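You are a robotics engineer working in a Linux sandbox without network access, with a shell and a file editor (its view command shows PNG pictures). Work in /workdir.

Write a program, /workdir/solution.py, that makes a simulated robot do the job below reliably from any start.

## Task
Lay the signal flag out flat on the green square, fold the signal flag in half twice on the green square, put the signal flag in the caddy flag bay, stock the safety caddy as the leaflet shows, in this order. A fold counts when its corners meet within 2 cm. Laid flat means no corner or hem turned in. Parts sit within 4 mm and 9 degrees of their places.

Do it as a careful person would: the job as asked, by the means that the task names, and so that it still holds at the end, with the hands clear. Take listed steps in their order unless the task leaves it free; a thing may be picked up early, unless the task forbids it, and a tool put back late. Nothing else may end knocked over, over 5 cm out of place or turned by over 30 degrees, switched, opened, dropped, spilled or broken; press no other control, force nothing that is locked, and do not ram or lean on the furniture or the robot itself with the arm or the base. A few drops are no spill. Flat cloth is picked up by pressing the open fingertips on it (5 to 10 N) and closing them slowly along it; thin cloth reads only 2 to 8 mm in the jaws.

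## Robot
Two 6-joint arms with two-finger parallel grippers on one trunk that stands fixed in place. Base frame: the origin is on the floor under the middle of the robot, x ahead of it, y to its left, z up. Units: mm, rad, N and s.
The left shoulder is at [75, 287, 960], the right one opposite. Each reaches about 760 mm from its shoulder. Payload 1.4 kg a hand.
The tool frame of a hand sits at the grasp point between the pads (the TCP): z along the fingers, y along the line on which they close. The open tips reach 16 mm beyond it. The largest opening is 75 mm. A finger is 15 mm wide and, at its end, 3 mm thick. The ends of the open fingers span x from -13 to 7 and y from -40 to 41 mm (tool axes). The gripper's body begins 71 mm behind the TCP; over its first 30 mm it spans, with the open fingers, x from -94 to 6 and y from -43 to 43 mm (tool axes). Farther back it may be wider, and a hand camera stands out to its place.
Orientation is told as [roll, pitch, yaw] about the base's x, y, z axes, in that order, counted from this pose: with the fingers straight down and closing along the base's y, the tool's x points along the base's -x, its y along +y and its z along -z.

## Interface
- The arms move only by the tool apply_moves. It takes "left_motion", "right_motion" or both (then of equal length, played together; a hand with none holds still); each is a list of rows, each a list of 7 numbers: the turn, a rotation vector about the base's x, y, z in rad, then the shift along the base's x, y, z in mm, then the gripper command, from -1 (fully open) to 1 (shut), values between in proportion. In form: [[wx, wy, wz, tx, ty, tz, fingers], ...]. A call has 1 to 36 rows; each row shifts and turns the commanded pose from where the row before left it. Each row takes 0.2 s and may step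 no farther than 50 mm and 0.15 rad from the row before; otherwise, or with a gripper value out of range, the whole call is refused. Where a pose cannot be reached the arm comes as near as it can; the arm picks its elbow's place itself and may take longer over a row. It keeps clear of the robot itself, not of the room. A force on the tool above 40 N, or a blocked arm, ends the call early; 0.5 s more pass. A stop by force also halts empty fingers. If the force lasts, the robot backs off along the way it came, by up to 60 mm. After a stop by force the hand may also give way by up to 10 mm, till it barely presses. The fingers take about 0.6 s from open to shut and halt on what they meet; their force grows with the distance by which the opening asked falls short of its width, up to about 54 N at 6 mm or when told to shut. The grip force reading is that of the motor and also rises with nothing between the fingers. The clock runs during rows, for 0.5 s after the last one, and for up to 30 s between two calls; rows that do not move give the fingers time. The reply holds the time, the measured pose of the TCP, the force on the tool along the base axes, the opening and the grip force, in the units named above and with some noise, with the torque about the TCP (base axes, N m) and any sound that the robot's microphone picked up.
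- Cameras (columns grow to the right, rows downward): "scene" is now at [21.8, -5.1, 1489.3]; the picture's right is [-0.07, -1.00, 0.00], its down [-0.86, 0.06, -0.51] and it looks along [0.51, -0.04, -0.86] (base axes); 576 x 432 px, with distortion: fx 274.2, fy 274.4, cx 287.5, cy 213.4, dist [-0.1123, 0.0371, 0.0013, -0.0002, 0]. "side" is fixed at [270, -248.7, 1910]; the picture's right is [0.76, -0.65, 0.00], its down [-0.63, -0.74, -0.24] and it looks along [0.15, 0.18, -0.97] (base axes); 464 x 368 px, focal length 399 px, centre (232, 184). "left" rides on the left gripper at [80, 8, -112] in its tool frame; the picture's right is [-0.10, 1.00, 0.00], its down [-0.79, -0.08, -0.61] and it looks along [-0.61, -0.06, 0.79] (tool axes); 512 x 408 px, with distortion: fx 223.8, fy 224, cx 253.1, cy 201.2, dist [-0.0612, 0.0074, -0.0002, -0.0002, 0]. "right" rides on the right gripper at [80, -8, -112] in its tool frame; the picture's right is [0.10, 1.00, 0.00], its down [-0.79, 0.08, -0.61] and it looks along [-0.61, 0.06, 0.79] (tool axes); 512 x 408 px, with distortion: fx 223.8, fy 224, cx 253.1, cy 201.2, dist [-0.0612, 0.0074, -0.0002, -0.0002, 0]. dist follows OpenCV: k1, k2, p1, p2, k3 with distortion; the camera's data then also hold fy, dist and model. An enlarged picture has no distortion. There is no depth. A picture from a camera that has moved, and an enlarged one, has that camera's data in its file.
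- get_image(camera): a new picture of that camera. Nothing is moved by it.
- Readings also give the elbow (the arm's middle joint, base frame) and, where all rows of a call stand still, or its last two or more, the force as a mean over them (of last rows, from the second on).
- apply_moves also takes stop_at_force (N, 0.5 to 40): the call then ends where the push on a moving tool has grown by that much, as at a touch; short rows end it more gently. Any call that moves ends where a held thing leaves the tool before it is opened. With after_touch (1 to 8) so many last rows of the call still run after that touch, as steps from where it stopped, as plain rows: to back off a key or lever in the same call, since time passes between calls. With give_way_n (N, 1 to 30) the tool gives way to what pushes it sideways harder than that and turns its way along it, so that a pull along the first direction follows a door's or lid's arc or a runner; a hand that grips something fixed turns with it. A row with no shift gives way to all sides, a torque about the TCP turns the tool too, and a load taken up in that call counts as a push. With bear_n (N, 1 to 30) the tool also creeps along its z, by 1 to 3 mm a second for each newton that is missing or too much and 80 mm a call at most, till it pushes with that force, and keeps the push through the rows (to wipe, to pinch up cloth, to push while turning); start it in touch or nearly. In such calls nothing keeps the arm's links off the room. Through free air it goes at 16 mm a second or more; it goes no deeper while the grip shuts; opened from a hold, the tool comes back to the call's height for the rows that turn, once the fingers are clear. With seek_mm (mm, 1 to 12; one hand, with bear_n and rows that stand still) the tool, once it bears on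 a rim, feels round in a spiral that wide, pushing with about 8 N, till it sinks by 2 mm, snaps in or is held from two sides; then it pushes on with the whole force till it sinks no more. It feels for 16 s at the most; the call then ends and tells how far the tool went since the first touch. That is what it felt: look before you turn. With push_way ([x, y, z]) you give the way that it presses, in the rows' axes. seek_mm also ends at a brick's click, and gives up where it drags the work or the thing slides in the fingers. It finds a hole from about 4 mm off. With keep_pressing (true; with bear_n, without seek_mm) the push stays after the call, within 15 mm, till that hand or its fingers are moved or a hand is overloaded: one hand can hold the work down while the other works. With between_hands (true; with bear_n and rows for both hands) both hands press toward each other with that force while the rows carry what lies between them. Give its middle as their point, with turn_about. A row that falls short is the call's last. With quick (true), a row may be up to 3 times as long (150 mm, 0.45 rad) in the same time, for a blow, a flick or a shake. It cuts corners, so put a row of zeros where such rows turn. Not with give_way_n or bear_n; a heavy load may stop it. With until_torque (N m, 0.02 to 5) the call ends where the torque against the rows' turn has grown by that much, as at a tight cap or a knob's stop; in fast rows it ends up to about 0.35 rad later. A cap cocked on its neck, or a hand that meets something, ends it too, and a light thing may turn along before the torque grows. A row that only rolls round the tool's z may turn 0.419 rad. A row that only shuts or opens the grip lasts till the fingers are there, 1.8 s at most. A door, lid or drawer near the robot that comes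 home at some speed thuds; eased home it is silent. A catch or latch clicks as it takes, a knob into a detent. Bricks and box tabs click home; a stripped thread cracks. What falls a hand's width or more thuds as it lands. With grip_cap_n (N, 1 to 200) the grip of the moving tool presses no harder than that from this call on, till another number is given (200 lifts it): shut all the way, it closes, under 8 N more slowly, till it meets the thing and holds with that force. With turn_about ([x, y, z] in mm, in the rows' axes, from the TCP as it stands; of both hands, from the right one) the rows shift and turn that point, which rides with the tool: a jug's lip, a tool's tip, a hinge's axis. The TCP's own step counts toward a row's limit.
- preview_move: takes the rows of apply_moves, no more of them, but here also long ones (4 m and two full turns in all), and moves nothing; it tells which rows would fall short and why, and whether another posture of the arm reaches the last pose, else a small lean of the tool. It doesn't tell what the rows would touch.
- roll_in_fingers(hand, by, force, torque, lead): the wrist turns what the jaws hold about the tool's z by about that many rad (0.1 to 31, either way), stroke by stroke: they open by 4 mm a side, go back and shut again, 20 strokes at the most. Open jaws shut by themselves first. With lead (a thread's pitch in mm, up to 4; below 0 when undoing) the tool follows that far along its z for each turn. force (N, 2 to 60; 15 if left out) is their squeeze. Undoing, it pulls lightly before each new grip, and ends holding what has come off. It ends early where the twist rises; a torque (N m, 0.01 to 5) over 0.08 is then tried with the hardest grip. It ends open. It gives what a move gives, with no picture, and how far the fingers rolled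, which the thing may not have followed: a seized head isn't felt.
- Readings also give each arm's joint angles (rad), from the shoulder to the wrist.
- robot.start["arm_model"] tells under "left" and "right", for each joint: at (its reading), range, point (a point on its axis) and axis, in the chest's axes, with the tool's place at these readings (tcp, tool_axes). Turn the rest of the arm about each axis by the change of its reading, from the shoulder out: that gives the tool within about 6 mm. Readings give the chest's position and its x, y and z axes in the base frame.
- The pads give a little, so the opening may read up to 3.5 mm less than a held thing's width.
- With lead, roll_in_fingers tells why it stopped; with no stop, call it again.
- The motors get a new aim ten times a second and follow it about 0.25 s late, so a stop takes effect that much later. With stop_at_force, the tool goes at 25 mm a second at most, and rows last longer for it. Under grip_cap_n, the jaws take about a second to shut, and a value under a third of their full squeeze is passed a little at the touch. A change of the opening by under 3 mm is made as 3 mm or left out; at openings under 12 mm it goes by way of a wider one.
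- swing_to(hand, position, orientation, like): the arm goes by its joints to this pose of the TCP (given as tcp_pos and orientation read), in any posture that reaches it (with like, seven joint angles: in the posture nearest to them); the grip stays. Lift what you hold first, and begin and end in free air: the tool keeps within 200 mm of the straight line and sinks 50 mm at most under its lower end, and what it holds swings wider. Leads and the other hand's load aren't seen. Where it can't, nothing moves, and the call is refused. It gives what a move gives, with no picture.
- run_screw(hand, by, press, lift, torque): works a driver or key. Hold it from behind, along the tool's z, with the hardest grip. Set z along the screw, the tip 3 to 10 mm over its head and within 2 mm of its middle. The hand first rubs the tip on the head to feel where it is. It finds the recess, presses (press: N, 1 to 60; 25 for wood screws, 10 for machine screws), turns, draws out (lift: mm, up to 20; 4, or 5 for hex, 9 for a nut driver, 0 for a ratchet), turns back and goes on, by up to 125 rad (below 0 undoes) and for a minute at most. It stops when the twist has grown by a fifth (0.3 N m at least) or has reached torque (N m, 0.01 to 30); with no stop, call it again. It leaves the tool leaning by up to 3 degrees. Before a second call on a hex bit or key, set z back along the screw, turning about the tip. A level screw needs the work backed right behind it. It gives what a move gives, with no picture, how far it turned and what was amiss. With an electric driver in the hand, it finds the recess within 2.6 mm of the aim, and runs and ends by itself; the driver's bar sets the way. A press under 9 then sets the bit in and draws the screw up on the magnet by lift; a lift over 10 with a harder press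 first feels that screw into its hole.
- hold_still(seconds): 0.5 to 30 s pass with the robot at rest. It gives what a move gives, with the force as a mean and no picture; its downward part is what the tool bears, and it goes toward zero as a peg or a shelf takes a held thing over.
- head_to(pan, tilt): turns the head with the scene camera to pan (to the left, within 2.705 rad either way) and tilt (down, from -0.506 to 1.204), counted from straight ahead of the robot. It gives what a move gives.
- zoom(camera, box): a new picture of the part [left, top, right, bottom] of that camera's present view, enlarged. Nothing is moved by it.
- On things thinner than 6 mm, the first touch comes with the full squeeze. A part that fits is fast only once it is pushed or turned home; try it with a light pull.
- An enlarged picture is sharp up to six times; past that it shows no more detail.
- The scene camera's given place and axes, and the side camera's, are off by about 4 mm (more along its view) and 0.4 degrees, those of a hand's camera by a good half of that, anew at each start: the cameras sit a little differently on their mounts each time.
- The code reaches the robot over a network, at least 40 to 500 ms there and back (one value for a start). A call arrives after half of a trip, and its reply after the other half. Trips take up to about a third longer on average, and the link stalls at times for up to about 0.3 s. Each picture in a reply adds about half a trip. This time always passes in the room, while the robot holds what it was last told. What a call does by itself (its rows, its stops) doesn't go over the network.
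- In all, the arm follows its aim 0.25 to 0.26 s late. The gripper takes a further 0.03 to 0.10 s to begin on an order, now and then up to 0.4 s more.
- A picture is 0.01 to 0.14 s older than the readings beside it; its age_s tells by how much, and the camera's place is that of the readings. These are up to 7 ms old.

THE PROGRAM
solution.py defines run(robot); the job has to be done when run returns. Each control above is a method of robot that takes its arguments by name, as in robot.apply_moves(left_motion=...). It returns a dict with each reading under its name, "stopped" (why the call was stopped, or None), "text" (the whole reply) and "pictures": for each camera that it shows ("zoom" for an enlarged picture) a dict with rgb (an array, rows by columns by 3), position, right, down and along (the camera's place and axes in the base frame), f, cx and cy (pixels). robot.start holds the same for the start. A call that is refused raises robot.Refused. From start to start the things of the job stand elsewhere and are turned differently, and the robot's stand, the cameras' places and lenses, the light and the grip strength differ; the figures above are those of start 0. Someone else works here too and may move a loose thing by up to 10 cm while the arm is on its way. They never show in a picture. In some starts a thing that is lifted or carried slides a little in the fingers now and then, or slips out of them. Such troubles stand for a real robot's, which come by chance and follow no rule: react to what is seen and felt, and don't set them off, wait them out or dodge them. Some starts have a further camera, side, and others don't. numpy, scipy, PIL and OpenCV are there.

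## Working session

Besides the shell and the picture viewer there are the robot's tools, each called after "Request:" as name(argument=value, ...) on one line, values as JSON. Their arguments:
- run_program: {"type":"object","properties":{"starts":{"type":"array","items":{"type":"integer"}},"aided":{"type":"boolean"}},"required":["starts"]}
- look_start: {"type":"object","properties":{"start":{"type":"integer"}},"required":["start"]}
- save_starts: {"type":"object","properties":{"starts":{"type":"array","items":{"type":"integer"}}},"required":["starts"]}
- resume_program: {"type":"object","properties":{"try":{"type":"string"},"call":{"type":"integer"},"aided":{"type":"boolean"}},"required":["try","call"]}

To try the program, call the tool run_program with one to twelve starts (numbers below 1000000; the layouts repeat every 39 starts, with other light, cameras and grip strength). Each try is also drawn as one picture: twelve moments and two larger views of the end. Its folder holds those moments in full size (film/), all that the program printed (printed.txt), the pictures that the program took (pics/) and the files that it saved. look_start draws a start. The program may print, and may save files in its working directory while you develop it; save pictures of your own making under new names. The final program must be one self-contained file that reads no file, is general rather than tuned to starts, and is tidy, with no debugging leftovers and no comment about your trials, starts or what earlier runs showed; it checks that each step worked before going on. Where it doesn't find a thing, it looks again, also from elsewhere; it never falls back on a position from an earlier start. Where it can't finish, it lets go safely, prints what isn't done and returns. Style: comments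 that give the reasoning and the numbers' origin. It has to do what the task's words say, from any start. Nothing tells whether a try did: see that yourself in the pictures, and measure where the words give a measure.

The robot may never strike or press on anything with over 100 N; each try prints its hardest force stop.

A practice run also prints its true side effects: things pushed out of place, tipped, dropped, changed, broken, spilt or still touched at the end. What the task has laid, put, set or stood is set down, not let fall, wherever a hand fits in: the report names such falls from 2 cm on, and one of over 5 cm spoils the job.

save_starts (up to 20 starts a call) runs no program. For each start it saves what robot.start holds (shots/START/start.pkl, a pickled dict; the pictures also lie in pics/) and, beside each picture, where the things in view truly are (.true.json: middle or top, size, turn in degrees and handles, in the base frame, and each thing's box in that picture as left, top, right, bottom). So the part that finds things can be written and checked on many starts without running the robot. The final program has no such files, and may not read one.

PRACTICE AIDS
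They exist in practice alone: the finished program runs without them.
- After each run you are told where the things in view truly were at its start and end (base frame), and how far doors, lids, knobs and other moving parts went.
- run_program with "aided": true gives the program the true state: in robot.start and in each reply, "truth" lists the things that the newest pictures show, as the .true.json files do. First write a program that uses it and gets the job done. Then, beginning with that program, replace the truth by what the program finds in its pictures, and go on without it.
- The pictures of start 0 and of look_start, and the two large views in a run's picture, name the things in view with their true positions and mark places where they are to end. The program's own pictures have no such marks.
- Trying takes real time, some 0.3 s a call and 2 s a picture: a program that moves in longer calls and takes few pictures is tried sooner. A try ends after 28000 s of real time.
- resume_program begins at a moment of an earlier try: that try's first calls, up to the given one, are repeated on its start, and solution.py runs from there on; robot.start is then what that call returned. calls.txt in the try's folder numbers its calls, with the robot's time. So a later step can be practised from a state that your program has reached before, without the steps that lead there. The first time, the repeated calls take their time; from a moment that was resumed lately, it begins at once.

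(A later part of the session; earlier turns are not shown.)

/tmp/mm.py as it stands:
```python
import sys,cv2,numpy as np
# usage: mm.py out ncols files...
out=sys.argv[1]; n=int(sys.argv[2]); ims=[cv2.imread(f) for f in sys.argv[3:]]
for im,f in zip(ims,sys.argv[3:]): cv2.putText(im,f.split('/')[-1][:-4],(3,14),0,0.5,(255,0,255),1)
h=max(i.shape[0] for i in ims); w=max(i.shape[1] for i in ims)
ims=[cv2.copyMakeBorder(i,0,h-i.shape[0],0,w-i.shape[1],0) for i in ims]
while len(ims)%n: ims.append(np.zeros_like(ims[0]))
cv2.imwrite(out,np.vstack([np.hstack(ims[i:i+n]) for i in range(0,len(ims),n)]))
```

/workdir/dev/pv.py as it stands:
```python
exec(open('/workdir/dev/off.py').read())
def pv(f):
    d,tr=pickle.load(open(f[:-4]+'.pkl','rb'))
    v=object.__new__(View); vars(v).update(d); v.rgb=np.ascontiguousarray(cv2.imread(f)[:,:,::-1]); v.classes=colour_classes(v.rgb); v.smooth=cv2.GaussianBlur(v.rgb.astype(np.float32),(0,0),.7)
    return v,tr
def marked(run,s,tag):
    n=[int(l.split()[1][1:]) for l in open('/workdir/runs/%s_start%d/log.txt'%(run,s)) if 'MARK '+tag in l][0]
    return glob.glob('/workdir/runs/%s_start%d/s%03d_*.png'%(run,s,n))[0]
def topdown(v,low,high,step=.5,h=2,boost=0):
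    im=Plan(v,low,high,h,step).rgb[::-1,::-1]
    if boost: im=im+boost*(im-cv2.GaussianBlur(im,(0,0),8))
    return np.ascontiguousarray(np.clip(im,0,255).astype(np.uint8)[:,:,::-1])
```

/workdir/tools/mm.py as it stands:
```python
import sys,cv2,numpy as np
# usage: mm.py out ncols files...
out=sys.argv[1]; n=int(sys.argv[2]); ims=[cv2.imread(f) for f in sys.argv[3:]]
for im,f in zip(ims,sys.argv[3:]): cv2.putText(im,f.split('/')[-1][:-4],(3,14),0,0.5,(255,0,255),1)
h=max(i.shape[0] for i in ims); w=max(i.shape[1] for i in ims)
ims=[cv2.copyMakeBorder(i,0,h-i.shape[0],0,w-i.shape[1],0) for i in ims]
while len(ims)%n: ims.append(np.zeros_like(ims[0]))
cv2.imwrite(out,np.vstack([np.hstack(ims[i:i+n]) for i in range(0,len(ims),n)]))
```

Request:
run_program(starts=[80,81,82,83,84,85,86,87,89,93,94,97], aided=true)

```text
start 80: the program ran to its end; ended at 528 s after 219 calls; force stops 0; side effects: none; picture: runs/140_start80/film.png
truly, at the start (base frame, mm): signal flag middle [428.0, 57.0, 743.0], its own corners [[264.0, 194.0, 740.0], [284.0, -101.0, 740.0], [491.0, 122.0, 741.0], [566.0, 237.0, 740.0]], 74% lying open; green square top [385.0, 65.0, 740.0], turned -90.0 degrees; caddy flag bay top [337.0, -285.0, 744.0], turned -90.0 degrees; signal horn middle [250.0, -458.0, 804.0], turned -14.0 degrees; flashlight middle [541.0, -605.0, 797.0], turned -105.0 degrees; spare plug tube middle [340.0, -595.0, 790.0], turned -40.0 degrees; shear pin tube middle [330.0, -531.0, 775.0], turned -87.0 degrees; large bung middle [409.0, -502.0, 782.0], turned 150.0 degrees; medium bung middle [264.0, -550.0, 776.0], turned -42.0 degrees; small bung middle [307.0, -648.0, 770.0], turned -138.0 degrees; patch tub middle [590.0, -459.0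, 778.0], turned -33.0 degrees; safety caddy middle [400.0, -285.0, 760.0], turned -90.0 degrees
truly, at the end (base frame, mm): signal flag middle [379.0, 41.0, 742.0], its own corners [[544.0, 194.0, 740.0], [192.0, 168.0, 740.0], [211.0, -119.0, 740.0], [554.0, -84.0, 740.0]], 91% lying open; green square top [385.0, 65.0, 740.0], turned -90.0 degrees; caddy flag bay top [337.0, -285.0, 744.0], turned -90.0 degrees; signal horn middle [250.0, -458.0, 804.0], turned -14.0 degrees; flashlight middle [541.0, -605.0, 797.0], turned -105.0 degrees; spare plug tube middle [340.0, -595.0, 790.0], turned -40.0 degrees; shear pin tube middle [330.0, -531.0, 775.0], turned -87.0 degrees; large bung middle [409.0, -502.0, 782.0], turned 150.0 degrees; medium bung middle [264.0, -550.0, 776.0], turned -42.0 degrees; small bung middle [307.0, -648.0, 770.0], turned -138.0 degrees; patch tub middle [590.0, -459.0, 778.0], turned -33.0 degrees

start 81: the program ran to its end; ended at 541 s after 236 calls; force stops 0; side effects: none; picture: runs/140_start81/film.png
truly, at the start (base frame, mm): signal flag middle [406.0, 226.0, 743.0], its own corners [[251.0, 374.0, 740.0], [252.0, 78.0, 740.0], [474.0, 287.0, 741.0], [555.0, 397.0, 740.0]], 74% lying open; green square top [385.0, 165.0, 740.0], turned -90.0 degrees; caddy flag bay top [337.0, -185.0, 744.0], turned -90.0 degrees; signal horn middle [493.0, -414.0, 804.0], turned 88.0 degrees; flashlight middle [448.0, -586.0, 797.0], turned -145.0 degrees; spare plug tube middle [548.0, -353.0, 790.0], turned 94.0 degrees; shear pin tube middle [284.0, -476.0, 775.0], turned -75.0 degrees; large bung middle [541.0, -500.0, 782.0], turned 78.0 degrees; medium bung middle [476.0, -497.0, 776.0], turned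 87.0 degrees; small bung middle [401.0, -454.0, 770.0], turned -171.0 degrees; patch tub middle [411.0, -380.0, 778.0], turned 134.0 degrees; safety caddy middle [400.0, -185.0, 760.0], turned -90.0 degrees
truly, at the end (base frame, mm): signal flag middle [342.0, -178.0, 751.0], its own corners [[391.0, -71.0, 759.0], [363.0, -71.0, 756.0], [399.0, -131.0, 744.0], [420.0, -147.0, 760.0]], 18% lying open; green square top [385.0, 165.0, 740.0], turned -90.0 degrees; caddy flag bay top [337.0, -185.0, 744.0], turned -90.0 degrees; signal horn middle [493.0, -414.0, 804.0], turned 88.0 degrees; flashlight middle [448.0, -586.0, 797.0], turned -145.0 degrees; spare plug tube middle [548.0, -353.0, 790.0], turned 94.0 degrees; shear pin tube middle [284.0, -476.0, 775.0], turned -75.0 degrees; large bung middle [541.0, -500.0, 782.0], turned 78.0 degrees; medium bung middle [476.0, -497.0, 776.0], turned 87.0 degrees; small bung middle [401.0, -454.0, 770.0], turned -171.0 degrees; patch tub middle [411.0, -380.0, 778.0], turned 134.0 degrees

start 82: the program ran to its end; ended at 552 s after 225 calls; force stops 0; side effects: none; picture: runs/140_start82/film.png
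truly, at the start (base frame, mm): signal flag middle [405.0, 248.0, 743.0], its own corners [[246.0, 393.0, 740.0], [254.0, 97.0, 740.0], [471.0, 311.0, 741.0], [550.0, 422.0, 740.0]], 74% lying open; green square top [385.0, 215.0, 740.0], turned -90.0 degrees; caddy flag bay top [337.0, -135.0, 744.0], turned -90.0 degrees; signal horn middle [478.0, -419.0, 804.0], turned -173.0 degrees; flashlight middle [479.0, -318.0, 797.0], turned -49.0 degrees; spare plug tube middle [236.0, -500.0, 790.0], turned 112.0 degrees; shear pin tube middle [384.0, -419.0, 775.0], turned 0.0 degrees; large bung middle [574.0, -480.0, 782.0], turned -177.0 degrees; medium bung middle [289.0, -308.0, 776.0], turned 157.0 degrees; small bung middle [307.0, -451.0, 770.0], turned -119.0 degrees; patch tub middle [355.0, -307.0, 778.0], turned 51.0 degrees; safety caddy middle [400.0, -135.0, 760.0], turned -90.0 degrees
truly, at the end (base frame, mm): signal flag middle [328.0, -165.0, 749.0], its own corners [[400.0, -73.0, 744.0], [393.0, -82.0, 745.0], [389.0, -98.0, 744.0], [384.0, -89.0, 763.0]], 21% lying open; green square top [385.0, 215.0, 740.0], turned -90.0 degrees; caddy flag bay top [337.0, -135.0, 744.0], turned -90.0 degrees; signal horn middle [478.0, -419.0, 804.0], turned -173.0 degrees; flashlight middle [479.0, -318.0, 797.0], turned -49.0 degrees; spare plug tube middle [236.0, -500.0, 790.0], turned 112.0 degrees; shear pin tube middle [384.0, -419.0, 775.0], turned 0.0 degrees; large bung middle [574.0, -480.0, 782.0], turned -177.0 degrees; medium bung middle [289.0, -308.0, 776.0], turned 157.0 degrees; small bung middle [307.0, -451.0, 770.0], turned -119.0 degrees; patch tub middle [355.0, -307.0, 778.0], turned 51.0 degrees

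start 83: the program ran to its end; ended at 563 s after 240 calls; force stops 0; side effects: none; picture: runs/140_start83/film.png
truly, at the start (base frame, mm): signal flag middle [524.0, 188.0, 743.0], its own corners [[407.0, 367.0, 740.0], [340.0, 80.0, 740.0], [604.0, 232.0, 741.0], [708.0, 321.0, 740.0]], 74% lying open; green square top [485.0, 165.0, 740.0], turned -90.0 degrees; caddy flag bay top [437.0, -185.0, 744.0], turned -90.0 degrees; signal horn middle [344.0, -497.0, 804.0], turned -89.0 degrees; flashlight middle [675.0, -384.0, 797.0], turned -139.0 degrees; spare plug tube middle [553.0, -406.0, 790.0], turned -67.0 degrees; shear pin tube middle [603.0, -505.0, 775.0], turned 167.0 degrees; large bung middle [472.0, -405.0, 782.0], turned -118.0 degrees; medium bung middle [529.0, -502.0, 776.0], turned 10.0 degrees; small bung middle [347.0, -372.0, 770.0], turned 57.0 degrees; patch tub middle [699.0, -532.0, 778.0], turned 63.0 degrees; safety caddy middle [500.0, -185.0, 760.0], turned -90.0 degrees
truly, at the end (base frame, mm): signal flag middle [431.0, -208.0, 750.0], its own corners [[503.0, -131.0, 751.0], [474.0, -121.0, 747.0], [468.0, -119.0, 744.0], [503.0, -131.0, 752.0]], 19% lying open; green square top [485.0, 165.0, 740.0], turned -90.0 degrees; caddy flag bay top [436.0, -184.0, 744.0], turned -90.0 degrees; signal horn middle [344.0, -497.0, 804.0], turned -89.0 degrees; flashlight middle [675.0, -384.0, 797.0], turned -139.0 degrees; spare plug tube middle [553.0, -406.0, 790.0], turned -67.0 degrees; shear pin tube middle [603.0, -505.0, 775.0], turned 167.0 degrees; large bung middle [472.0, -405.0, 782.0], turned -118.0 degrees; medium bung middle [529.0, -502.0, 776.0], turned 10.0 degrees; small bung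 middle [347.0, -372.0, 770.0], turned 57.0 degrees; patch tub middle [699.0, -532.0, 778.0], turned 63.0 degrees

start 84: the program ran to its end; ended at 588 s after 225 calls; force stops 0; side effects: none; picture: runs/140_start84/film.png
truly, at the start (base frame, mm): signal flag middle [449.0, 106.0, 743.0], its own corners [[303.0, 262.0, 740.0], [287.0, -34.0, 740.0], [520.0, 163.0, 741.0], [608.0, 268.0, 740.0]], 74% lying open; green square top [435.0, 115.0, 740.0], turned -90.0 degrees; caddy flag bay top [387.0, -235.0, 744.0], turned -90.0 degrees; signal horn middle [546.0, -601.0, 804.0], turned 3.0 degrees; flashlight middle [244.0, -379.0, 797.0], turned -29.0 degrees; spare plug tube middle [536.0, -460.0, 790.0], turned -33.0 degrees; shear pin tube middle [302.0, -458.0, 775.0], turned -101.0 degrees; large bung middle [565.0, -531.0, 782.0], turned 43.0 degrees; medium bung middle [329.0, -405.0, 776.0], turned -78.0 degrees; small bung middle [456.0, -439.0, 770.0], turned 122.0 degrees; patch tub middle [368.0, -501.0, 778.0], turned 18.0 degrees; safety caddy middle [450.0, -235.0, 760.0], turned -90.0 degrees
truly, at the end (base frame, mm): signal flag middle [385.0, -238.0, 751.0], its own corners [[418.0, -126.0, 751.0], [405.0, -133.0, 744.0], [456.0, -200.0, 746.0], [470.0, -218.0, 764.0]], 18% lying open; green square top [435.0, 115.0, 740.0], turned -90.0 degrees; caddy flag bay top [387.0, -235.0, 744.0], turned -90.0 degrees; signal horn middle [546.0, -601.0, 804.0], turned 3.0 degrees; flashlight middle [244.0, -379.0, 797.0], turned -29.0 degrees; spare plug tube middle [536.0, -460.0, 790.0], turned -33.0 degrees; shear pin tube middle [302.0, -458.0, 775.0], turned -101.0 degrees; large bung middle [565.0, -531.0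, 782.0], turned 43.0 degrees; medium bung middle [329.0, -405.0, 776.0], turned -78.0 degrees; small bung middle [456.0, -439.0, 770.0], turned 122.0 degrees; patch tub middle [368.0, -501.0, 778.0], turned 18.0 degrees

start 85: the program ran to its end; ended at 560 s after 226 calls; force stops 0; side effects: none; picture: runs/140_start85/film.png
truly, at the start (base frame, mm): signal flag middle [488.0, 92.0, 743.0], its own corners [[359.0, 263.0, 740.0], [312.0, -29.0, 740.0], [565.0, 141.0, 741.0], [663.0, 236.0, 740.0]], 73% lying open; green square top [485.0, 65.0, 740.0], turned -90.0 degrees; caddy flag bay top [437.0, -285.0, 744.0], turned -90.0 degrees; signal horn middle [488.0, -544.0, 804.0], turned 176.0 degrees; flashlight middle [694.0, -443.0, 797.0], turned -169.0 degrees; spare plug tube middle [342.0, -532.0, 790.0], turned 60.0 degrees; shear pin tube middle [525.0, -719.0, 775.0], turned 115.0 degrees; large bung middle [433.0, -471.0, 782.0], turned -46.0 degrees; medium bung middle [572.0, -475.0, 776.0], turned -57.0 degrees; small bung middle [466.0, -609.0, 770.0], turned 148.0 degrees; patch tub middle [586.0, -556.0, 778.0], turned 58.0 degrees; safety caddy middle [500.0, -285.0, 760.0], turned -90.0 degrees
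truly, at the end (base frame, mm): signal flag middle [429.0, -296.0, 749.0], its own corners [[485.0, -203.0, 751.0], [489.0, -203.0, 744.0], [494.0, -219.0, 744.0], [485.0, -224.0, 747.0]], 20% lying open; green square top [485.0, 65.0, 740.0], turned -90.0 degrees; caddy flag bay top [437.0, -285.0, 744.0], turned -90.0 degrees; signal horn middle [488.0, -544.0, 804.0], turned 176.0 degrees; flashlight middle [694.0, -443.0, 797.0], turned -169.0 degrees; spare plug tube middle [342.0, -532.0, 790.0], turned 60.0 degrees; shear pin tube middle [525.0, -719.0, 775.0], turned 115.0 degrees; large bung middle [433.0, -471.0, 782.0], turned -46.0 degrees; medium bung middle [572.0, -475.0, 776.0], turned -57.0 degrees; small bung middle [466.0, -609.0, 770.0], turned 148.0 degrees; patch tub middle [586.0, -556.0, 778.0], turned 58.0 degrees

start 86: the program ran to its end; ended at 492 s after 223 calls; force stops 0; side effects: none; picture: runs/140_start86/film.png
truly, at the start (base frame, mm): signal flag middle [432.0, 244.0, 743.0], its own corners [[259.0, 370.0, 740.0], [298.0, 78.0, 740.0], [492.0, 313.0, 741.0], [557.0, 432.0, 740.0]], 74% lying open; green square top [435.0, 265.0, 740.0], turned -90.0 degrees; caddy flag bay top [387.0, -85.0, 744.0], turned -90.0 degrees; signal horn middle [760.0, -279.0, 804.0], turned 140.0 degrees; flashlight middle [442.0, -398.0, 797.0], turned 173.0 degrees; spare plug tube middle [348.0, -430.0, 790.0], turned -127.0 degrees; shear pin tube middle [545.0, -348.0, 775.0], turned 41.0 degrees; large bung middle [366.0, -329.0, 782.0], turned 138.0 degrees; medium bung middle [458.0, -341.0, 776.0], turned -82.0 degrees; small bung middle [294.0, -288.0, 770.0], turned 55.0 degrees; patch tub middle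 [295.0, -370.0, 778.0], turned 179.0 degrees; safety caddy middle [450.0, -85.0, 760.0], turned -90.0 degrees
truly, at the end (base frame, mm): signal flag middle [375.0, -108.0, 748.0], its own corners [[420.0, -15.0, 750.0], [427.0, -22.0, 747.0], [429.0, -15.0, 744.0], [439.0, -30.0, 753.0]], 19% lying open; green square top [435.0, 265.0, 740.0], turned -90.0 degrees; caddy flag bay top [387.0, -85.0, 744.0], turned -90.0 degrees; signal horn middle [760.0, -279.0, 804.0], turned 140.0 degrees; flashlight middle [442.0, -398.0, 797.0], turned 173.0 degrees; spare plug tube middle [348.0, -430.0, 790.0], turned -127.0 degrees; shear pin tube middle [545.0, -348.0, 775.0], turned 41.0 degrees; large bung middle [366.0, -329.0, 782.0], turned 138.0 degrees; medium bung middle [458.0, -341.0, 776.0], turned -82.0 degrees; small bung middle [294.0, -288.0, 770.0], turned 55.0 degrees; patch tub middle [295.0, -370.0, 778.0], turned 179.0 degrees

start 87: the program ran to its end; ended at 500 s after 216 calls; force stops 0; side effects: none; picture: runs/140_start87/film.png
truly, at the start (base frame, mm): signal flag middle [480.0, 224.0, 743.0], its own corners [[330.0, 377.0, 740.0], [321.0, 81.0, 740.0], [550.0, 282.0, 741.0], [635.0, 389.0, 740.0]], 74% lying open; green square top [435.0, 215.0, 740.0], turned -90.0 degrees; caddy flag bay top [387.0, -135.0, 744.0], turned -90.0 degrees; signal horn middle [344.0, -391.0, 804.0], turned 115.0 degrees; flashlight middle [591.0, -375.0, 797.0], turned -27.0 degrees; spare plug tube middle [465.0, -376.0, 790.0], turned -173.0 degrees; shear pin tube middle [260.0, -338.0, 775.0], turned 173.0 degrees; large bung middle [388.0, -304.0, 782.0], turned -103.0 degrees; medium bung middle [588.0, -483.0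, 776.0], turned -137.0 degrees; small bung middle [331.0, -307.0, 770.0], turned 122.0 degrees; patch tub middle [486.0, -307.0, 778.0], turned 159.0 degrees; safety caddy middle [450.0, -135.0, 760.0], turned -90.0 degrees
truly, at the end (base frame, mm): signal flag middle [386.0, -166.0, 749.0], its own corners [[455.0, -83.0, 748.0], [455.0, -89.0, 744.0], [443.0, -85.0, 744.0], [454.0, -90.0, 748.0]], 19% lying open; green square top [435.0, 215.0, 740.0], turned -90.0 degrees; caddy flag bay top [387.0, -135.0, 744.0], turned -90.0 degrees; signal horn middle [344.0, -391.0, 804.0], turned 115.0 degrees; flashlight middle [591.0, -375.0, 797.0], turned -27.0 degrees; spare plug tube middle [465.0, -376.0, 790.0], turned -173.0 degrees; shear pin tube middle [260.0, -338.0, 775.0], turned 173.0 degrees; large bung middle [388.0, -304.0, 782.0], turned -103.0 degrees; medium bung middle [588.0, -483.0, 776.0], turned -137.0 degrees; small bung middle [331.0, -307.0, 770.0], turned 122.0 degrees; patch tub middle [486.0, -307.0, 778.0], turned 159.0 degrees

start 89: the program ran to its end; ended at 551 s after 224 calls; force stops 0; side effects: none; picture: runs/140_start89/film.png
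truly, at the start (base frame, mm): signal flag middle [449.0, 167.0, 743.0], its own corners [[329.0, 345.0, 740.0], [266.0, 57.0, 740.0], [529.0, 211.0, 741.0], [631.0, 302.0, 740.0]], 74% lying open; green square top [385.0, 165.0, 740.0], turned -90.0 degrees; caddy flag bay top [337.0, -185.0, 744.0], turned -90.0 degrees; signal horn middle [652.0, -438.0, 804.0], turned -76.0 degrees; flashlight middle [303.0, -545.0, 797.0], turned 157.0 degrees; spare plug tube middle [480.0, -347.0, 790.0], turned -63.0 degrees; shear pin tube middle [485.0, -452.0, 775.0], turned 175.0 degrees; large bung middle [409.0, -369.0, 782.0], turned -14.0 degrees; medium bung middle [535.0, -413.0, 776.0], turned -122.0 degrees; small bung middle [323.0, -487.0, 770.0], turned 9.0 degrees; patch tub middle [228.0, -357.0, 778.0], turned -52.0 degrees; safety caddy middle [400.0, -185.0, 760.0], turned -90.0 degrees
truly, at the end (base frame, mm): signal flag middle [330.0, -209.0, 748.0], its own corners [[396.0, -119.0, 744.0], [381.0, -123.0, 745.0], [381.0, -123.0, 744.0], [407.0, -139.0, 751.0]], 19% lying open; green square top [385.0, 165.0, 740.0], turned -90.0 degrees; caddy flag bay top [337.0, -185.0, 744.0], turned -90.0 degrees; signal horn middle [652.0, -438.0, 804.0], turned -76.0 degrees; flashlight middle [303.0, -545.0, 797.0], turned 157.0 degrees; spare plug tube middle [480.0, -347.0, 790.0], turned -63.0 degrees; shear pin tube middle [485.0, -452.0, 775.0], turned 175.0 degrees; large bung middle [409.0, -369.0, 782.0], turned -14.0 degrees; medium bung middle [535.0, -413.0, 776.0], turned -122.0 degrees; small bung middle [323.0, -487.0, 770.0], turned 9.0 degrees; patch tub middle [228.0, -357.0, 778.0], turned -52.0 degrees

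start 93: the program ran to its end; ended at 608 s after 237 calls; force stops 0; side effects: none; picture: runs/140_start93/film.png
truly, at the start (base frame, mm): signal flag middle [359.0, 174.0, 743.0], its own corners [[192.0, 308.0, 740.0], [218.0, 13.0, 740.0], [420.0, 240.0, 741.0], [493.0, 356.0, 740.0]], 74% lying open; green square top [385.0, 115.0, 740.0], turned -90.0 degrees; caddy flag bay top [337.0, -235.0, 744.0], turned -90.0 degrees; signal horn middle [375.0, -484.0, 804.0], turned 179.0 degrees; flashlight middle [476.0, -591.0, 797.0], turned -146.0 degrees; spare plug tube middle [269.0, -393.0, 790.0], turned -9.0 degrees; shear pin tube middle [434.0, -430.0, 775.0], turned -50.0 degrees; large bung middle [523.0, -440.0, 782.0], turned -12.0 degrees; medium bung middle [196.0, -431.0, 776.0], turned -75.0 degrees; small bung middle [262.0, -503.0, 770.0], turned -32.0 degrees; patch tub middle [442.0, -680.0, 778.0], turned -3.0 degrees; safety caddy middle [400.0, -235.0, 760.0], turned -90.0 degrees
truly, at the end (base frame, mm): signal flag middle [331.0, -258.0, 748.0], its own corners [[409.0, -176.0, 748.0], [402.0, -178.0, 744.0], [390.0, -168.0, 744.0], [403.0, -186.0, 751.0]], 20% lying open; green square top [385.0, 115.0, 740.0], turned -90.0 degrees; caddy flag bay top [337.0, -235.0, 744.0], turned -90.0 degrees; signal horn middle [375.0, -484.0, 804.0], turned 179.0 degrees; flashlight middle [476.0, -591.0, 797.0], turned -146.0 degrees; spare plug tube middle [269.0, -393.0, 790.0], turned -9.0 degrees; shear pin tube middle [434.0, -430.0, 775.0], turned -50.0 degrees; large bung middle [523.0, -440.0, 782.0], turned -12.0 degrees; medium bung middle [196.0, -431.0, 776.0], turned -75.0 degrees; small bung middle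 [262.0, -503.0, 770.0], turned -32.0 degrees; patch tub middle [442.0, -680.0, 778.0], turned -3.0 degrees

start 94: the program ran to its end; ended at 609 s after 268 calls; force stops 0; side effects: none; picture: runs/140_start94/film.png
truly, at the start (base frame, mm): signal flag middle [581.0, 240.0, 743.0], its own corners [[383.0, 321.0, 740.0], [491.0, 47.0, 740.0], [621.0, 322.0, 741.0], [658.0, 453.0, 740.0]], 74% lying open; green square top [535.0, 215.0, 740.0], turned -90.0 degrees; caddy flag bay top [487.0, -135.0, 744.0], turned -90.0 degrees; signal horn middle [667.0, -409.0, 804.0], turned -78.0 degrees; flashlight middle [495.0, -475.0, 797.0], turned -24.0 degrees; spare plug tube middle [556.0, -306.0, 790.0], turned 98.0 degrees; shear pin tube middle [406.0, -545.0, 775.0], turned -81.0 degrees; large bung middle [378.0, -322.0, 782.0], turned 68.0 degrees; medium bung middle [483.0, -350.0, 776.0], turned 81.0 degrees; small bung middle [439.0, -292.0, 770.0], turned 175.0 degrees; patch tub middle [599.0, -413.0, 778.0], turned 54.0 degrees; safety caddy middle [550.0, -135.0, 760.0], turned -90.0 degrees
truly, at the end (base frame, mm): signal flag middle [465.0, -159.0, 749.0], its own corners [[522.0, -61.0, 745.0], [515.0, -77.0, 747.0], [532.0, -82.0, 744.0], [515.0, -78.0, 756.0]], 19% lying open; green square top [535.0, 215.0, 740.0], turned -90.0 degrees; caddy flag bay top [487.0, -135.0, 744.0], turned -90.0 degrees; signal horn middle [667.0, -409.0, 804.0], turned -78.0 degrees; flashlight middle [495.0, -475.0, 797.0], turned -24.0 degrees; spare plug tube middle [556.0, -306.0, 790.0], turned 98.0 degrees; shear pin tube middle [406.0, -545.0, 775.0], turned -81.0 degrees; large bung middle [378.0, -322.0, 782.0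], turned 68.0 degrees; medium bung middle [483.0, -350.0, 776.0], turned 81.0 degrees; small bung middle [439.0, -292.0, 770.0], turned 175.0 degrees; patch tub middle [599.0, -413.0, 778.0], turned 54.0 degrees

start 97: the program ran to its end; ended at 524 s after 236 calls; force stops 0; side effects: none; picture: runs/140_start97/film.png
truly, at the start (base frame, mm): signal flag middle [402.0, 196.0, 743.0], its own corners [[236.0, 331.0, 740.0], [260.0, 37.0, 740.0], [464.0, 263.0, 741.0], [537.0, 378.0, 740.0]], 74% lying open; green square top [435.0, 165.0, 740.0], turned -90.0 degrees; caddy flag bay top [387.0, -185.0, 744.0], turned -90.0 degrees; signal horn middle [294.0, -381.0, 804.0], turned 178.0 degrees; flashlight middle [497.0, -522.0, 797.0], turned -161.0 degrees; spare plug tube middle [355.0, -382.0, 790.0], turned -158.0 degrees; shear pin tube middle [278.0, -500.0, 775.0], turned -79.0 degrees; large bung middle [584.0, -419.0, 782.0], turned 9.0 degrees; medium bung middle [340.0, -442.0, 776.0], turned -32.0 degrees; small bung middle [599.0, -357.0, 770.0], turned 66.0 degrees; patch tub middle [484.0, -377.0, 778.0], turned -77.0 degrees; safety caddy middle [450.0, -185.0, 760.0], turned -90.0 degrees
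truly, at the end (base frame, mm): signal flag middle [384.0, -212.0, 749.0], its own corners [[436.0, -117.0, 745.0], [446.0, -125.0, 745.0], [457.0, -124.0, 744.0], [441.0, -137.0, 745.0]], 20% lying open; green square top [435.0, 165.0, 740.0], turned -90.0 degrees; caddy flag bay top [387.0, -185.0, 744.0], turned -90.0 degrees; signal horn middle [294.0, -381.0, 804.0], turned 178.0 degrees; flashlight middle [497.0, -522.0, 797.0], turned -161.0 degrees; spare plug tube middle [355.0, -382.0, 790.0], turned -158.0 degrees; shear pin tube middle [278.0, -500.0, 775.0], turned -79.0 degrees; large bung middle [584.0, -419.0, 782.0], turned 9.0 degrees; medium bung middle [340.0, -442.0, 776.0], turned -32.0 degrees; small bung middle [599.0, -357.0, 770.0], turned 66.0 degrees; patch tub middle [484.0, -377.0, 778.0], turned -77.0 degrees
```

```bash
cd /workdir && python3 dev/pair.py 140 | sed "s/{.*twist': \([-0-9.]*\).*/tw \1/"; grep -H "STOPPED\|FAILED\|LIMIT" runs/140*/log.txt | cut -c1-150; grep -c pinched runs/140*/log.txt | tr '\n' ' '; ls runs/140_start81/s*png
```

```text
140_start80 tw 0
140_start81 tw -0.035
      one c [  5. 374.   2.] ad [-1. 12. -1.] bc [17.  5. -1.] 
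    laid1 c [24.  2.  0.] ad [-8. 29.  1.] bc [-11.  30.   0.] two 25 four 31 six 43
      two c [24.  2.  2.] ad [-32.  63.  -3.] bc [-41.  52.   0.] two 28 four 70 six 82
      bay c [24. -8. 10.] ad [-29.  76.   1.] bc [-36.  60.  12.] two 30 four 81 six 95
140_start82 tw 0
      one c [ -8. 373.   2.] ad [28. -1. -7.] bc [17. -3. -2.] 
    laid1 c [ 2.  5. 10.] ad [ 16.  16. -19.] bc [ 5. 16.  0.] two 19 four 29 six 29
      two c [ 4. 10.  8.] ad [ 17.  13. -17.] bc [ 3. 19.  1.] two 21 four 27 six 29
      bay c [1. 9. 9.] ad [ 16.  16. -19.] bc [ 4. 16.  1.] two 21 four 29 six 29
140_start83 tw -0.035
      one c [ 12. 372.   4.] ad [ 5. -8.  0.] bc [-6. -1.  0.] 
    laid1 c [18.  2.  4.] ad [ 6. -6.  0.] bc [-11.  17.   0.] two 28 four 28 six 28
      two c [20.  0.  6.] ad [ 4. -4. -1.] bc [-9. 17.  0.] two 29 four 29 six 29
      bay c [ 32. -11.   6.] ad [ 0.  0. -1.] bc [ 6. -2.  3.] two 37 four 37 six 37
140_start84 tw 0
      one c [  1. 366.   0.] ad [ 1.  0. -1.] bc [ 5.  0. -1.] 
    laid1 c [12. -0.  0.] ad [-3. 12.  0.] bc [-15.   9.   0.] two 18 four 18 six 23
      two c [16.  7. 10.] ad [-37.  62. -25.] bc [-54.  54.  -5.] two 26 four 76 six 83
      bay c [14. -6. 12.] ad [-52.  92. -13.] bc [-51.  67.  -2.] two 29 four 106 six 108
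140_start85 tw -0.035
      one c [-28. 376.   0.] ad [ 3.  5. -1.] bc [11.  6. -1.] 
    laid1 c [-7.  4.  2.] ad [7. 6. 0.] bc [-1.  8.  1.] two 12 four 12 six 12
      two c [-6.  2.  3.] ad [-3. 13.  2.] bc [-5. 12.  0.] two 7 four 13 six 17
      bay c [-6. -2.  5.] ad [ 0. 21.  4.] bc [-5. 16.  0.] two 10 four 21 six 21
140_start86 tw 0
      one c [ -4. 374.   2.] ad [-6.  1. -5.] bc [ 3.  6. -2.] 
    laid1 c [-12.  15.   4.] ad [-17.  11.  -4.] bc [-22.  13.   4.] two 23 four 25 six 42
      two c [-3.  6.  6.] ad [-17.  11.  -3.] bc [-7. -4.  4.] two 15 four 20 six 20
      bay c [ 2. -4.  6.] ad [-19.  15.  -3.] bc [-2. -7.  3.] two 20 four 24 six 24
140_start87 tw -0.035
      one c [  6. 375.   0.] ad [ 1.  7. -1.] bc [14.  5. -1.] 
    laid1 c [2. 4. 2.] ad [4. 6. 0.] bc [2. 5. 1.] two 6 four 7 six 11
      two c [0. 6. 3.] ad [1. 9. 0.] bc [ 5. -1.  0.] two 11 four 11 six 11
      bay c [6. 0. 4.] ad [1. 7. 0.] bc [12. -4.  0.] two 12 four 12 six 12
140_start89 tw -0.035
      one c [ 13. 375.   2.] ad [-5. 10. -5.] bc [ 5.  2. -1.] 
    laid1 c [22. -3.  3.] ad [-6. 14. -7.] bc [-4.  2.  1.] two 25 four 25 six 29
      two c [21. -4.  3.] ad [-7. 15. -7.] bc [-5.  4.  1.] two 24 four 24 six 30
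      bay c [20. -6.  3.] ad [-11.  20.  -7.] bc [0. 0. 1.] two 31 four 31 six 31
140_start93 tw -0.035
      one c [  0. 376.   2.] ad [ 8.  3. -2.] bc [10.  4. -1.] 
    laid1 c [ 10. -12.   4.] ad [ 2. 15.  1.] bc [ 5. -2.  0.] two 24 four 24 six 24
      two c [ 4. -6.  6.] ad [ 5. 11. -3.] bc [ 4. -4.  0.] two 16 four 16 six 16
      bay c [10. -8.  6.] ad [ 6. 10. -3.] bc [ 12. -10.   0.] two 23 four 23 six 23
140_start94 tw 0
      one c [-29. 365.   7.] ad [ 16.   8. -15.] bc [-6.  2. -1.] 
    laid1 c [-10.  14.   4.] ad [ 10.  13. -12.] bc [-29.  16.   3.] two 35 four 35 six 35
      two c [-8. 18.  6.] ad [  8.  16. -15.] bc [-25.  18.   2.] two 34 four 34 six 38
      bay c [-5. 10.  5.] ad [  7.  17. -11.] bc [-17.   5.   3.] two 21 four 21 six 23
140_start97 tw -0.035
      one c [-39. 372.  -0.] ad [-14.  17.   0.] bc [ 0.  8. -1.] 
    laid1 c [-14.  -0.   0.] ad [-8. 21.  0.] bc [-14.   6.   1.] two 18 four 22 six 28
      two c [-16.   3.   0.] ad [-6. 21.  0.] bc [-11.   1.   1.] two 19 four 21 six 27
      bay c [-13.  -2.   0.] ad [-5. 20.  0.] bc [-11.  -1.   1.] two 20 four 20 six 22
one 11 [ -6.6 372.7   1.8   3.3   4.9  -3.5   6.4   3.1  -1.1] [16.8  3.6  2.1 10.8  6.6  4.3  7.9  3.2  0.5]
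laid1 11 [ 4.4  2.8  3.2  0.3 12.5 -3.6 -8.6 10.9  1. ] [13.2  7.3  2.5  9.2  8.5  6.2 10.6  8.4  1.3]
two 11 [  5.1   3.9   4.9  -6.1  20.9  -6.5 -13.2  15.3   0.4] [12.7  6.3  2.7 15.8 20.5  8.3 18.2 19.6  2.1]
bay 11 [ 7.6 -2.5  6.  -7.8 26.7 -4.7 -8.  12.7  2. ] [13.3  6.4  3.1 18.4 27.9  6.7 19.  25.3  3.5]
runs/140_start80/log.txt:1176 #219 FAILED the flag would not lie flat
runs/140_start85/log.txt:1367 #201 STOPPED out of reach
runs/140_start89/log.txt: 686 #147 STOPPED stopped in row 5 (right hand): the held thing left the tool; the commanded pose is now the measured one
runs/140_start80/log.txt:0 runs/140_start81/log.txt:3 runs/140_start82/log.txt:3 runs/140_start83/log.txt:3 runs/140_start84/log.txt:3 runs/140_start85/log.txt:3 runs/140_start86/log.txt:3 runs/140_start87/log.txt:2 runs/140_start89/log.txt:3 runs/140_start93/log.txt:2 runs/140_start94/log.txt:2 runs/140_start97/log.txt:3 runs/140_start81/s061_spread.png
runs/140_start81/s072_spread.png
runs/140_start81/s084_spread.png
runs/140_start81/s095_spread.png
runs/140_start81/s118_spread.png
runs/140_start81/s129_spread.png
runs/140_start81/s139_spread.png
runs/140_start81/s149_spread.png
runs/140_start81/s177_folded.png
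runs/140_start81/s200_laid1.png
runs/140_start81/s214_folded.png
runs/140_start81/s236_bay.png
```

```bash
cd /workdir && fs=""; for s in 81 82 83 84 85 86 87 89 93 94 97; do fs="$fs $(ls runs/140_start$s/s*folded.png | tail -1)"; done; cat tools/mont.sh; cat dev/td2.py | head -30; python3 dev/td2.py 140 @two 125 0.6 6 81 82 83 84 85 86 87 89 93 94 97
```

```text
#!/bin/bash
# montage: ncols files...
cd /workdir; n=$1; shift; python3 tools/mm.py v/m.png $n "$@"; python3 -c "
import cv2
im=cv2.imread('v/m.png'); k=min(1,1700/im.shape[1]); cv2.imwrite('v/m.png',cv2.resize(im,None,fx=k,fy=k,interpolation=cv2.INTER_AREA))"
# top-down montage with true corners: run tag half scale cols starts...
import sys
exec(open('/workdir/dev/pv.py').read())
run,tags=sys.argv[1:3]; half=float(sys.argv[3]); step=float(sys.argv[4]); cols=int(sys.argv[5]); ims=[]
for s in sys.argv[6:]:
  for tag in tags.split(','):
    try: f=marked(run,int(s),tag[1:]) if tag[0]=='@' else sorted(glob.glob('/workdir/runs/%s_start%s/s*_%s.png'%(run,s,tag)))[0]
    except IndexError: continue
    v,tr=pv(f); t=tr['signal flag']; c=np.array(t['centre'])[:2]
    im=topdown(v,c-half,c+half,step,boost=1.5); cv2.putText(im,'%s/%s %s'%(run,s,tag),(4,16),0,.5,(255,0,255),2)
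    for n,p in zip('ABCD',t['own_corners']):
        q=(c+half-np.array(p[:2]))/step; cv2.circle(im,(int(q[1]),int(q[0])),3,(255,0,0),-1); cv2.putText(im,n,(int(q[1])-14,int(q[0])-4),0,.5,(255,0,0),2)
    ims.append(im)
while len(ims)%cols: ims.append(ims[0]*0)
cv2.imwrite('v/m.png',np.vstack([np.hstack(ims[i:i+cols]) for i in range(0,len(ims),cols)]))
```

View /workdir/v/m.png

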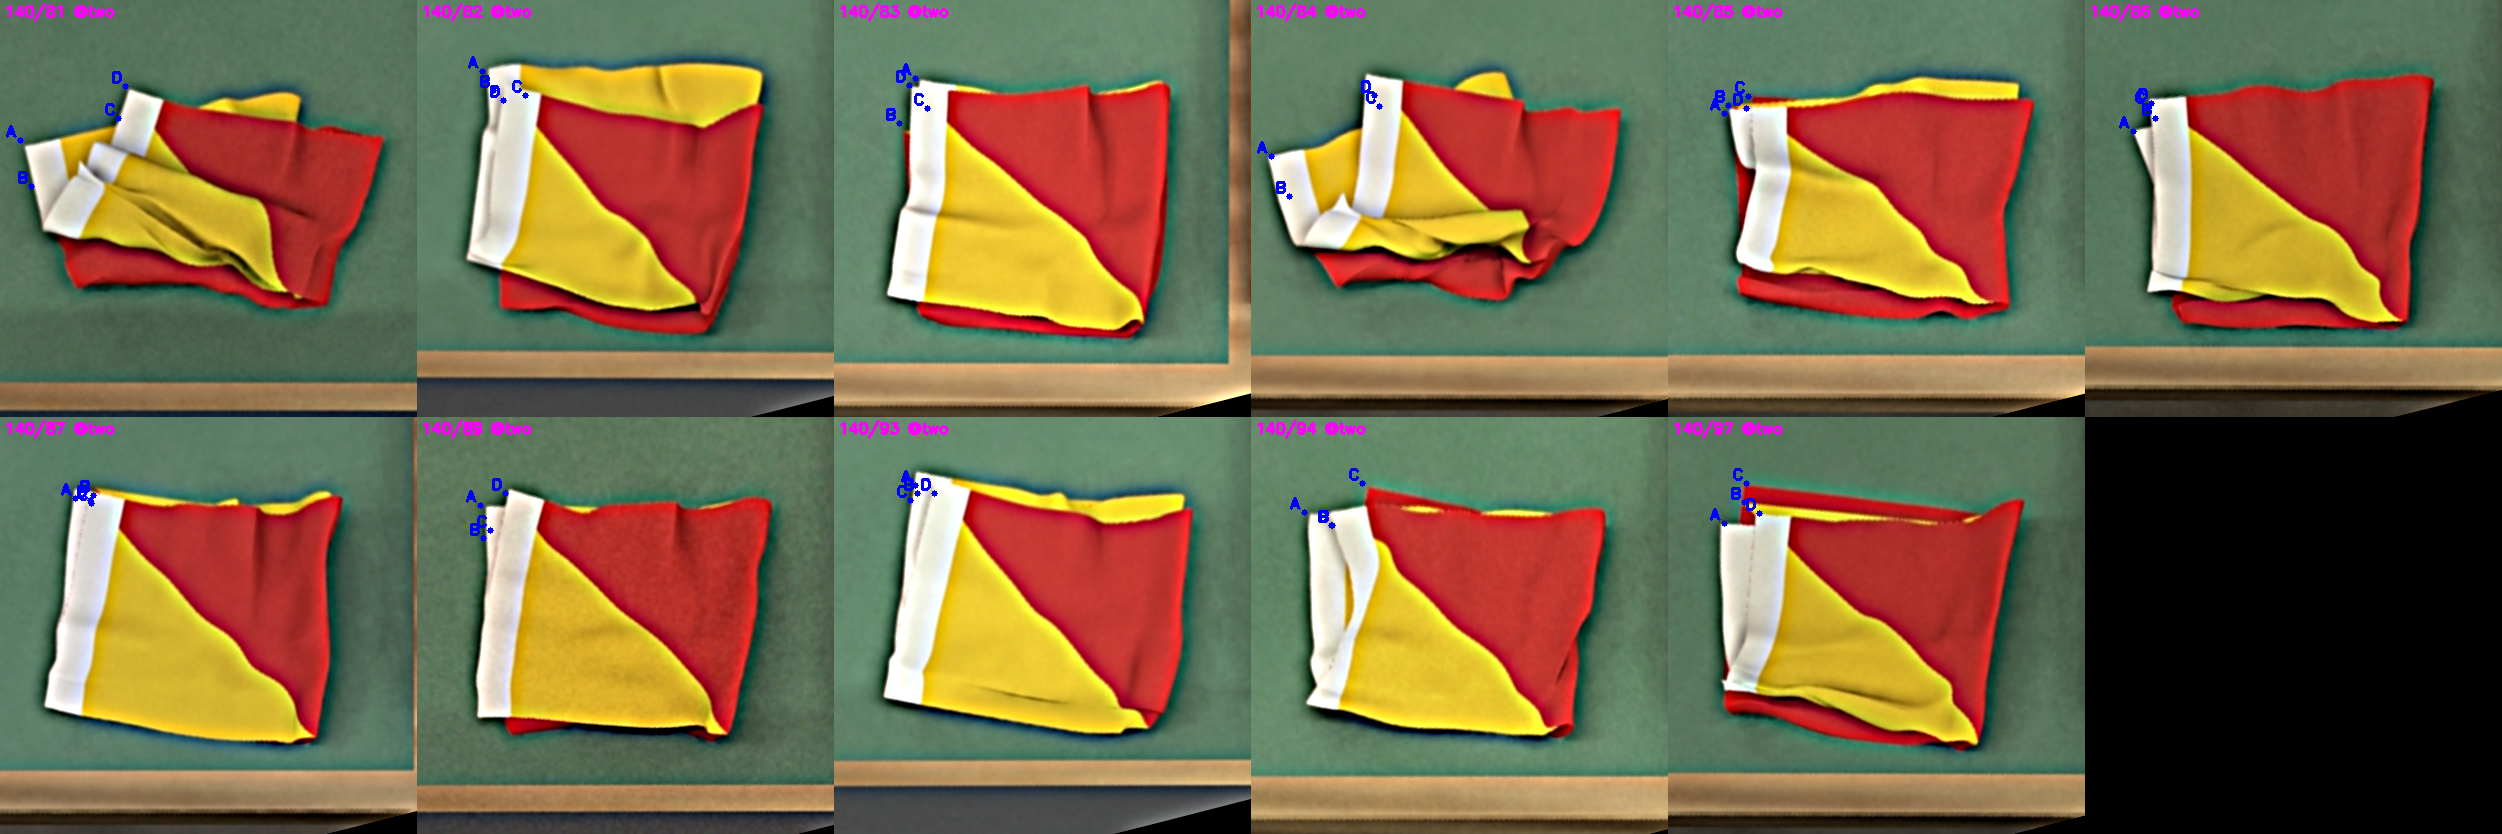

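```bash
cd /workdir && grep -h "SPREAD\|MARK\|FAILED" runs/140_start80/log.txt | cut -c1-190; for s in 81 82 84 85 94 97; do echo $s; sed -n '/MARK flat/,/MARK one/p' runs/140_start$s/log.txt | cut -c1-150; done; grep -B3 -A3 STOPPED runs/140_start85/log.txt | cut -c1-150
```

```text
  91 #61 SPREAD [435.  29.   8.] reach [324, 290, 266, 244, 232]  err [ 0.3 -1.7  0.1] | 256,198,0 277,-97,0 484,126,1 558,242,0 top 28 open 0.74
 198 #72 SPREAD [368. 121. -46.] reach [316, 282, 260, 236, 224]  err [ 0.5 -1.5 -0.1] | 399,364,0 174,178,0 476,136,1 611,145,0 top 27 open 0.74
 289 #83 SPREAD [ 265.   43. -102.] reach [306, 282, 258, 236, 224]  err [ 1.2 -2.8  0.1] | 482,155,0 201,237,0 335,-37,1 419,-143,0 top 28 open 0.74
 289 #83 MARK edge
 350 #94 SPREAD [ 226.   39. -107.] reach [278, 254, 232, 212, 200]  err [-0.3 -0.9  0.1] | 452,127,0 182,237,0 288,-49,1 366,-158,0 top 23 open 0.73
 570 #117 SPREAD [368.  32. -89.] reach [328, 294, 270, 242, 228]  err [4.7 2.1 0.3] | 551,177,0 246,188,9 443,-38,2 556,-108,2 top 24 open 0.72
 570 #117 MARK dropped
 632 #127 SPREAD [298.  55. -96.] reach [322, 294, 270, 242, 228]  err [5.3 1.4 0.3] | 498,175,0 198,224,2 365,-24,1 467,-109,2 top 23 open 0.71
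 679 #137 SPREAD [ 262.   40. -104.] reach [304, 288, 270, 242, 228]  err [5.9 1.5 0.1] | 475,132,0 186,221,1 317,-48,1 408,-145,2 top 23 open 0.72
 679 #137 MARK edge
 739 #148 SPREAD [ 222.   37. -104.] reach [268, 248, 228, 210, 200]  err [5.3 1.  0.2] | 437,126,0 161,220,-23 274,-51,1 366,-149,3 top 12 open 0.69
 920 #172 SPREAD [372.  12. -87.] reach [374, 372, 364, 360, 282]  err [  9.2 -15.    1.1] | 549,171,0 177,142,0 215,-149,0 558,-103,0 top 13 open 0.93
 920 #172 MARK dropped
 979 #183 SPREAD [ 487.   43. -104.] reach [358, 368, 358, 358, 354] flat err [ 8.3 -8.5  0.7] | 699,139,0 337,214,0 287,-63,0 628,-132,0 top 23 open 0.93
 979 #183 MARK edge
1010 #193 SPREAD [ 469.   37. -102.] reach [374, 370, 362, 360, 298]  err [  6.7 -13.9   0.7] | 679,143,0 313,211,0 272,-74,0 617,-125,0 top 14 open 0.93
1176 #219 SPREAD [361.  39. -87.] reach [358, 358, 354, 354, 302]  err [  9.8 -13.    1.2] | 536,199,0 185,172,0 204,-115,0 547,-79,0 top 18 open 0.91
1176 #219 MARK dropped
1176 #219 FAILED the flag would not lie flat
81
 618 #149 MARK flat
 618 #149 spots [393.93 347.69] [392.11   3.65]
 634 #155 down [-0.16 -0.65  1.4 ] [-2.54  0.41  8.85] [ 0.02 -0.56  2.03] [-2.21 -2.2   8.44]
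 669 #158 pinched 0.0 0.0
 684 #164 down [-0.78 -1.08  1.29] [ 1.01  1.12 11.01] [-0.   -1.07  1.92] [-1.95 -1.56  9.68]
 740 #167 pinched 1.9 1.9
 785 #168 carried [557.93 346.38 892.84] 1.9 [555.96   2.62 896.07] 1.9
 851 #171 carried [323.88 351.35 751.13] 1.9 [324.25   8.43 753.86] 1.9
 886 #177 FOLDED [374. 172.  -0.] [116. 377.] 429,371,2 433,-7,0 416,-12,1 430,359,3 top 17 open 0.43 {'AD': 12, 'BC': 18, 'AB': 378, 'DC': 371, 'AC':
 886 #177 MARK one
82
 610 #139 MARK flat
 610 #139 spots [407.74 391.87] [397.71  50.  ]
 625 #145 down [ 0.08 -1.12  2.62] [-2.86  0.33  8.9 ] [ 0.07 -0.03 -5.05] [-1.93 -1.14  6.06]
 658 #148 pinched 0.0 1.6
 678 #153 down [ 1.05 -0.42  1.99] [-1.21  0.71 10.19]
 705 #156 pinched 1.8
 742 #157 carried [565.89 387.96 893.9 ] 1.8 [560.    47.49 893.79] 1.6
 804 #160 carried [332.35 395.78 750.42] 1.8 [327.05  55.47 754.93] 1.6
 827 #166 FOLDED [393. 217.  -1.] [147. 375.] 460,406,0 463,32,0 446,35,2 432,407,7 top 14 open 0.49 {'AD': 29, 'BC': 17, 'AB': 374, 'DC': 372, 'AC': 
 827 #166 MARK one
84
 654 #138 MARK flat
 654 #138 spots [438.83 301.07] [435.04 -31.  ]
 671 #144 down [-0.26 -1.79 -5.21] [-1.57  0.6   7.9 ] [ 0.02  0.11 -0.72] [-1.34 -1.05  6.74]
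 709 #147 pinched 0.0 0.0
 724 #153 down [-0.92 -1.16 -5.45] [-1.9   1.14 10.21] [-0.32 -0.7  -0.82] [-0.43 -0.55  8.68]
 776 #156 pinched 2.0 2.0
 811 #157 carried [561.5  300.05 893.72] 1.6 [556.92 -33.65 894.1 ] 2.0
 877 #160 carried [327.49 308.2  750.41] 1.6 [324.57 -25.   755.59] 2.0
 903 #166 FOLDED [377. 138.  -0.] [118. 366.] 433,321,0 434,-45,0 429,-45,1 432,321,1 top 20 open 0.39 {'AD': 1, 'BC': 5, 'AB': 366, 'DC': 366, 'AC': 
 903 #166 MARK one
85
 613 #140 MARK flat
 613 #140 spots [480.15 246.68] [481.24 -95.32]
 632 #146 down [-0.05  0.93 -0.3 ] [-0.66 -0.61  7.35] [ 0.1  -0.15 -2.05] [-2.32 -0.77  6.28]
 658 #149 pinched 0.0 1.5
 687 #154 down [-1.59  1.12 -0.52] [ 0.22 -1.06 10.69]
 725 #157 pinched 1.9
 754 #158 carried [555.59 244.19 890.7 ] 1.9 [555.51 -93.26 891.07] 1.5
 812 #161 carried [324.18 246.52 752.  ] 1.9 [323.88 -94.77 754.44] 1.5
 841 #167 FOLDED [377.  69.   3.] [141. 375.] 425,269,0 457,-107,0 446,-113,1 422,264,1 top 11 open 0.47 {'AD': 6, 'BC': 13, 'AB': 377, 'DC': 378, 'AC
 841 #167 MARK one
94
 855 #190 MARK flat
 855 #190 spots [525.98 394.08] [540.01  61.84]
 875 #196 down [-1.04 -0.95  0.73] [-3.99 -1.12  7.58] [2.26 5.48 3.59] [-2.14 -1.98  6.74]
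 926 #199 pinched 1.8 1.4
 952 #200 carried [603.05 394.98 891.28] 1.8 [618.79  61.28 897.08] 1.3
1006 #203 carried [371.22 397.38 753.61] 1.8 [386.11  61.81 754.3 ] 1.1
1031 #209 FOLDED [440. 235.   4.] [133. 367.] 493,423,0 511,55,0 517,53,1 477,415,15 top 17 open 0.45 {'AD': 23, 'BC': 6, 'AB': 368, 'DC': 364, 'AC': 
1031 #209 MARK one
97
 664 #150 MARK flat
 664 #150 spots [427.97 346.04] [433.9    5.76]
 684 #156 down [-1.79 -0.6   0.84] [-0.32  0.45  8.75] [-0.25 -1.18  0.88] [0.31 1.53 9.04]
 715 #159 pinched 0.0 1.7
 737 #164 down [-1.29 -0.41  0.83] [-1.75  0.32 10.52]
 781 #167 pinched 1.9
 812 #168 carried [555.32 344.8  892.53] 2.1 [560.1    3.89 895.96] 1.7
 875 #171 carried [322.91 349.64 750.86] 2.1 [329.27  10.1  755.13] 1.7
 901 #177 FOLDED [375. 173.   4.] [141. 377.] 409,379,0 455,2,0 455,-6,1 423,362,0 top 17 open 0.47 {'AD': 21, 'BC': 8, 'AB': 379, 'DC': 369, 'AC': 38
 901 #177 MARK one
1177 #190    laid1 446,41,3 449,38,1 450,30,0 439,35,3 top 65 open 0.16 tip [400. -84.  14.] 2.5
1269 #196 carried [402.72 273.19 962.53] 1.7
1342 #199 carried [399.75 -85.68 762.78] 1.9
1367 #201 STOPPED out of reach
1415 #204 FOLDED [399. -29.  -1.] [141. 162.] 449,61,4 454,59,0 459,47,0 452,48,2 top 29 open 0.21 {'AD': 13, 'BC': 13, 'AB': 7, 'DC': 7, 'AC': 18, 'B
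1415 #204 MARK two
1446 #208 caddy 408 [-1.39  0.23  0.02]
```

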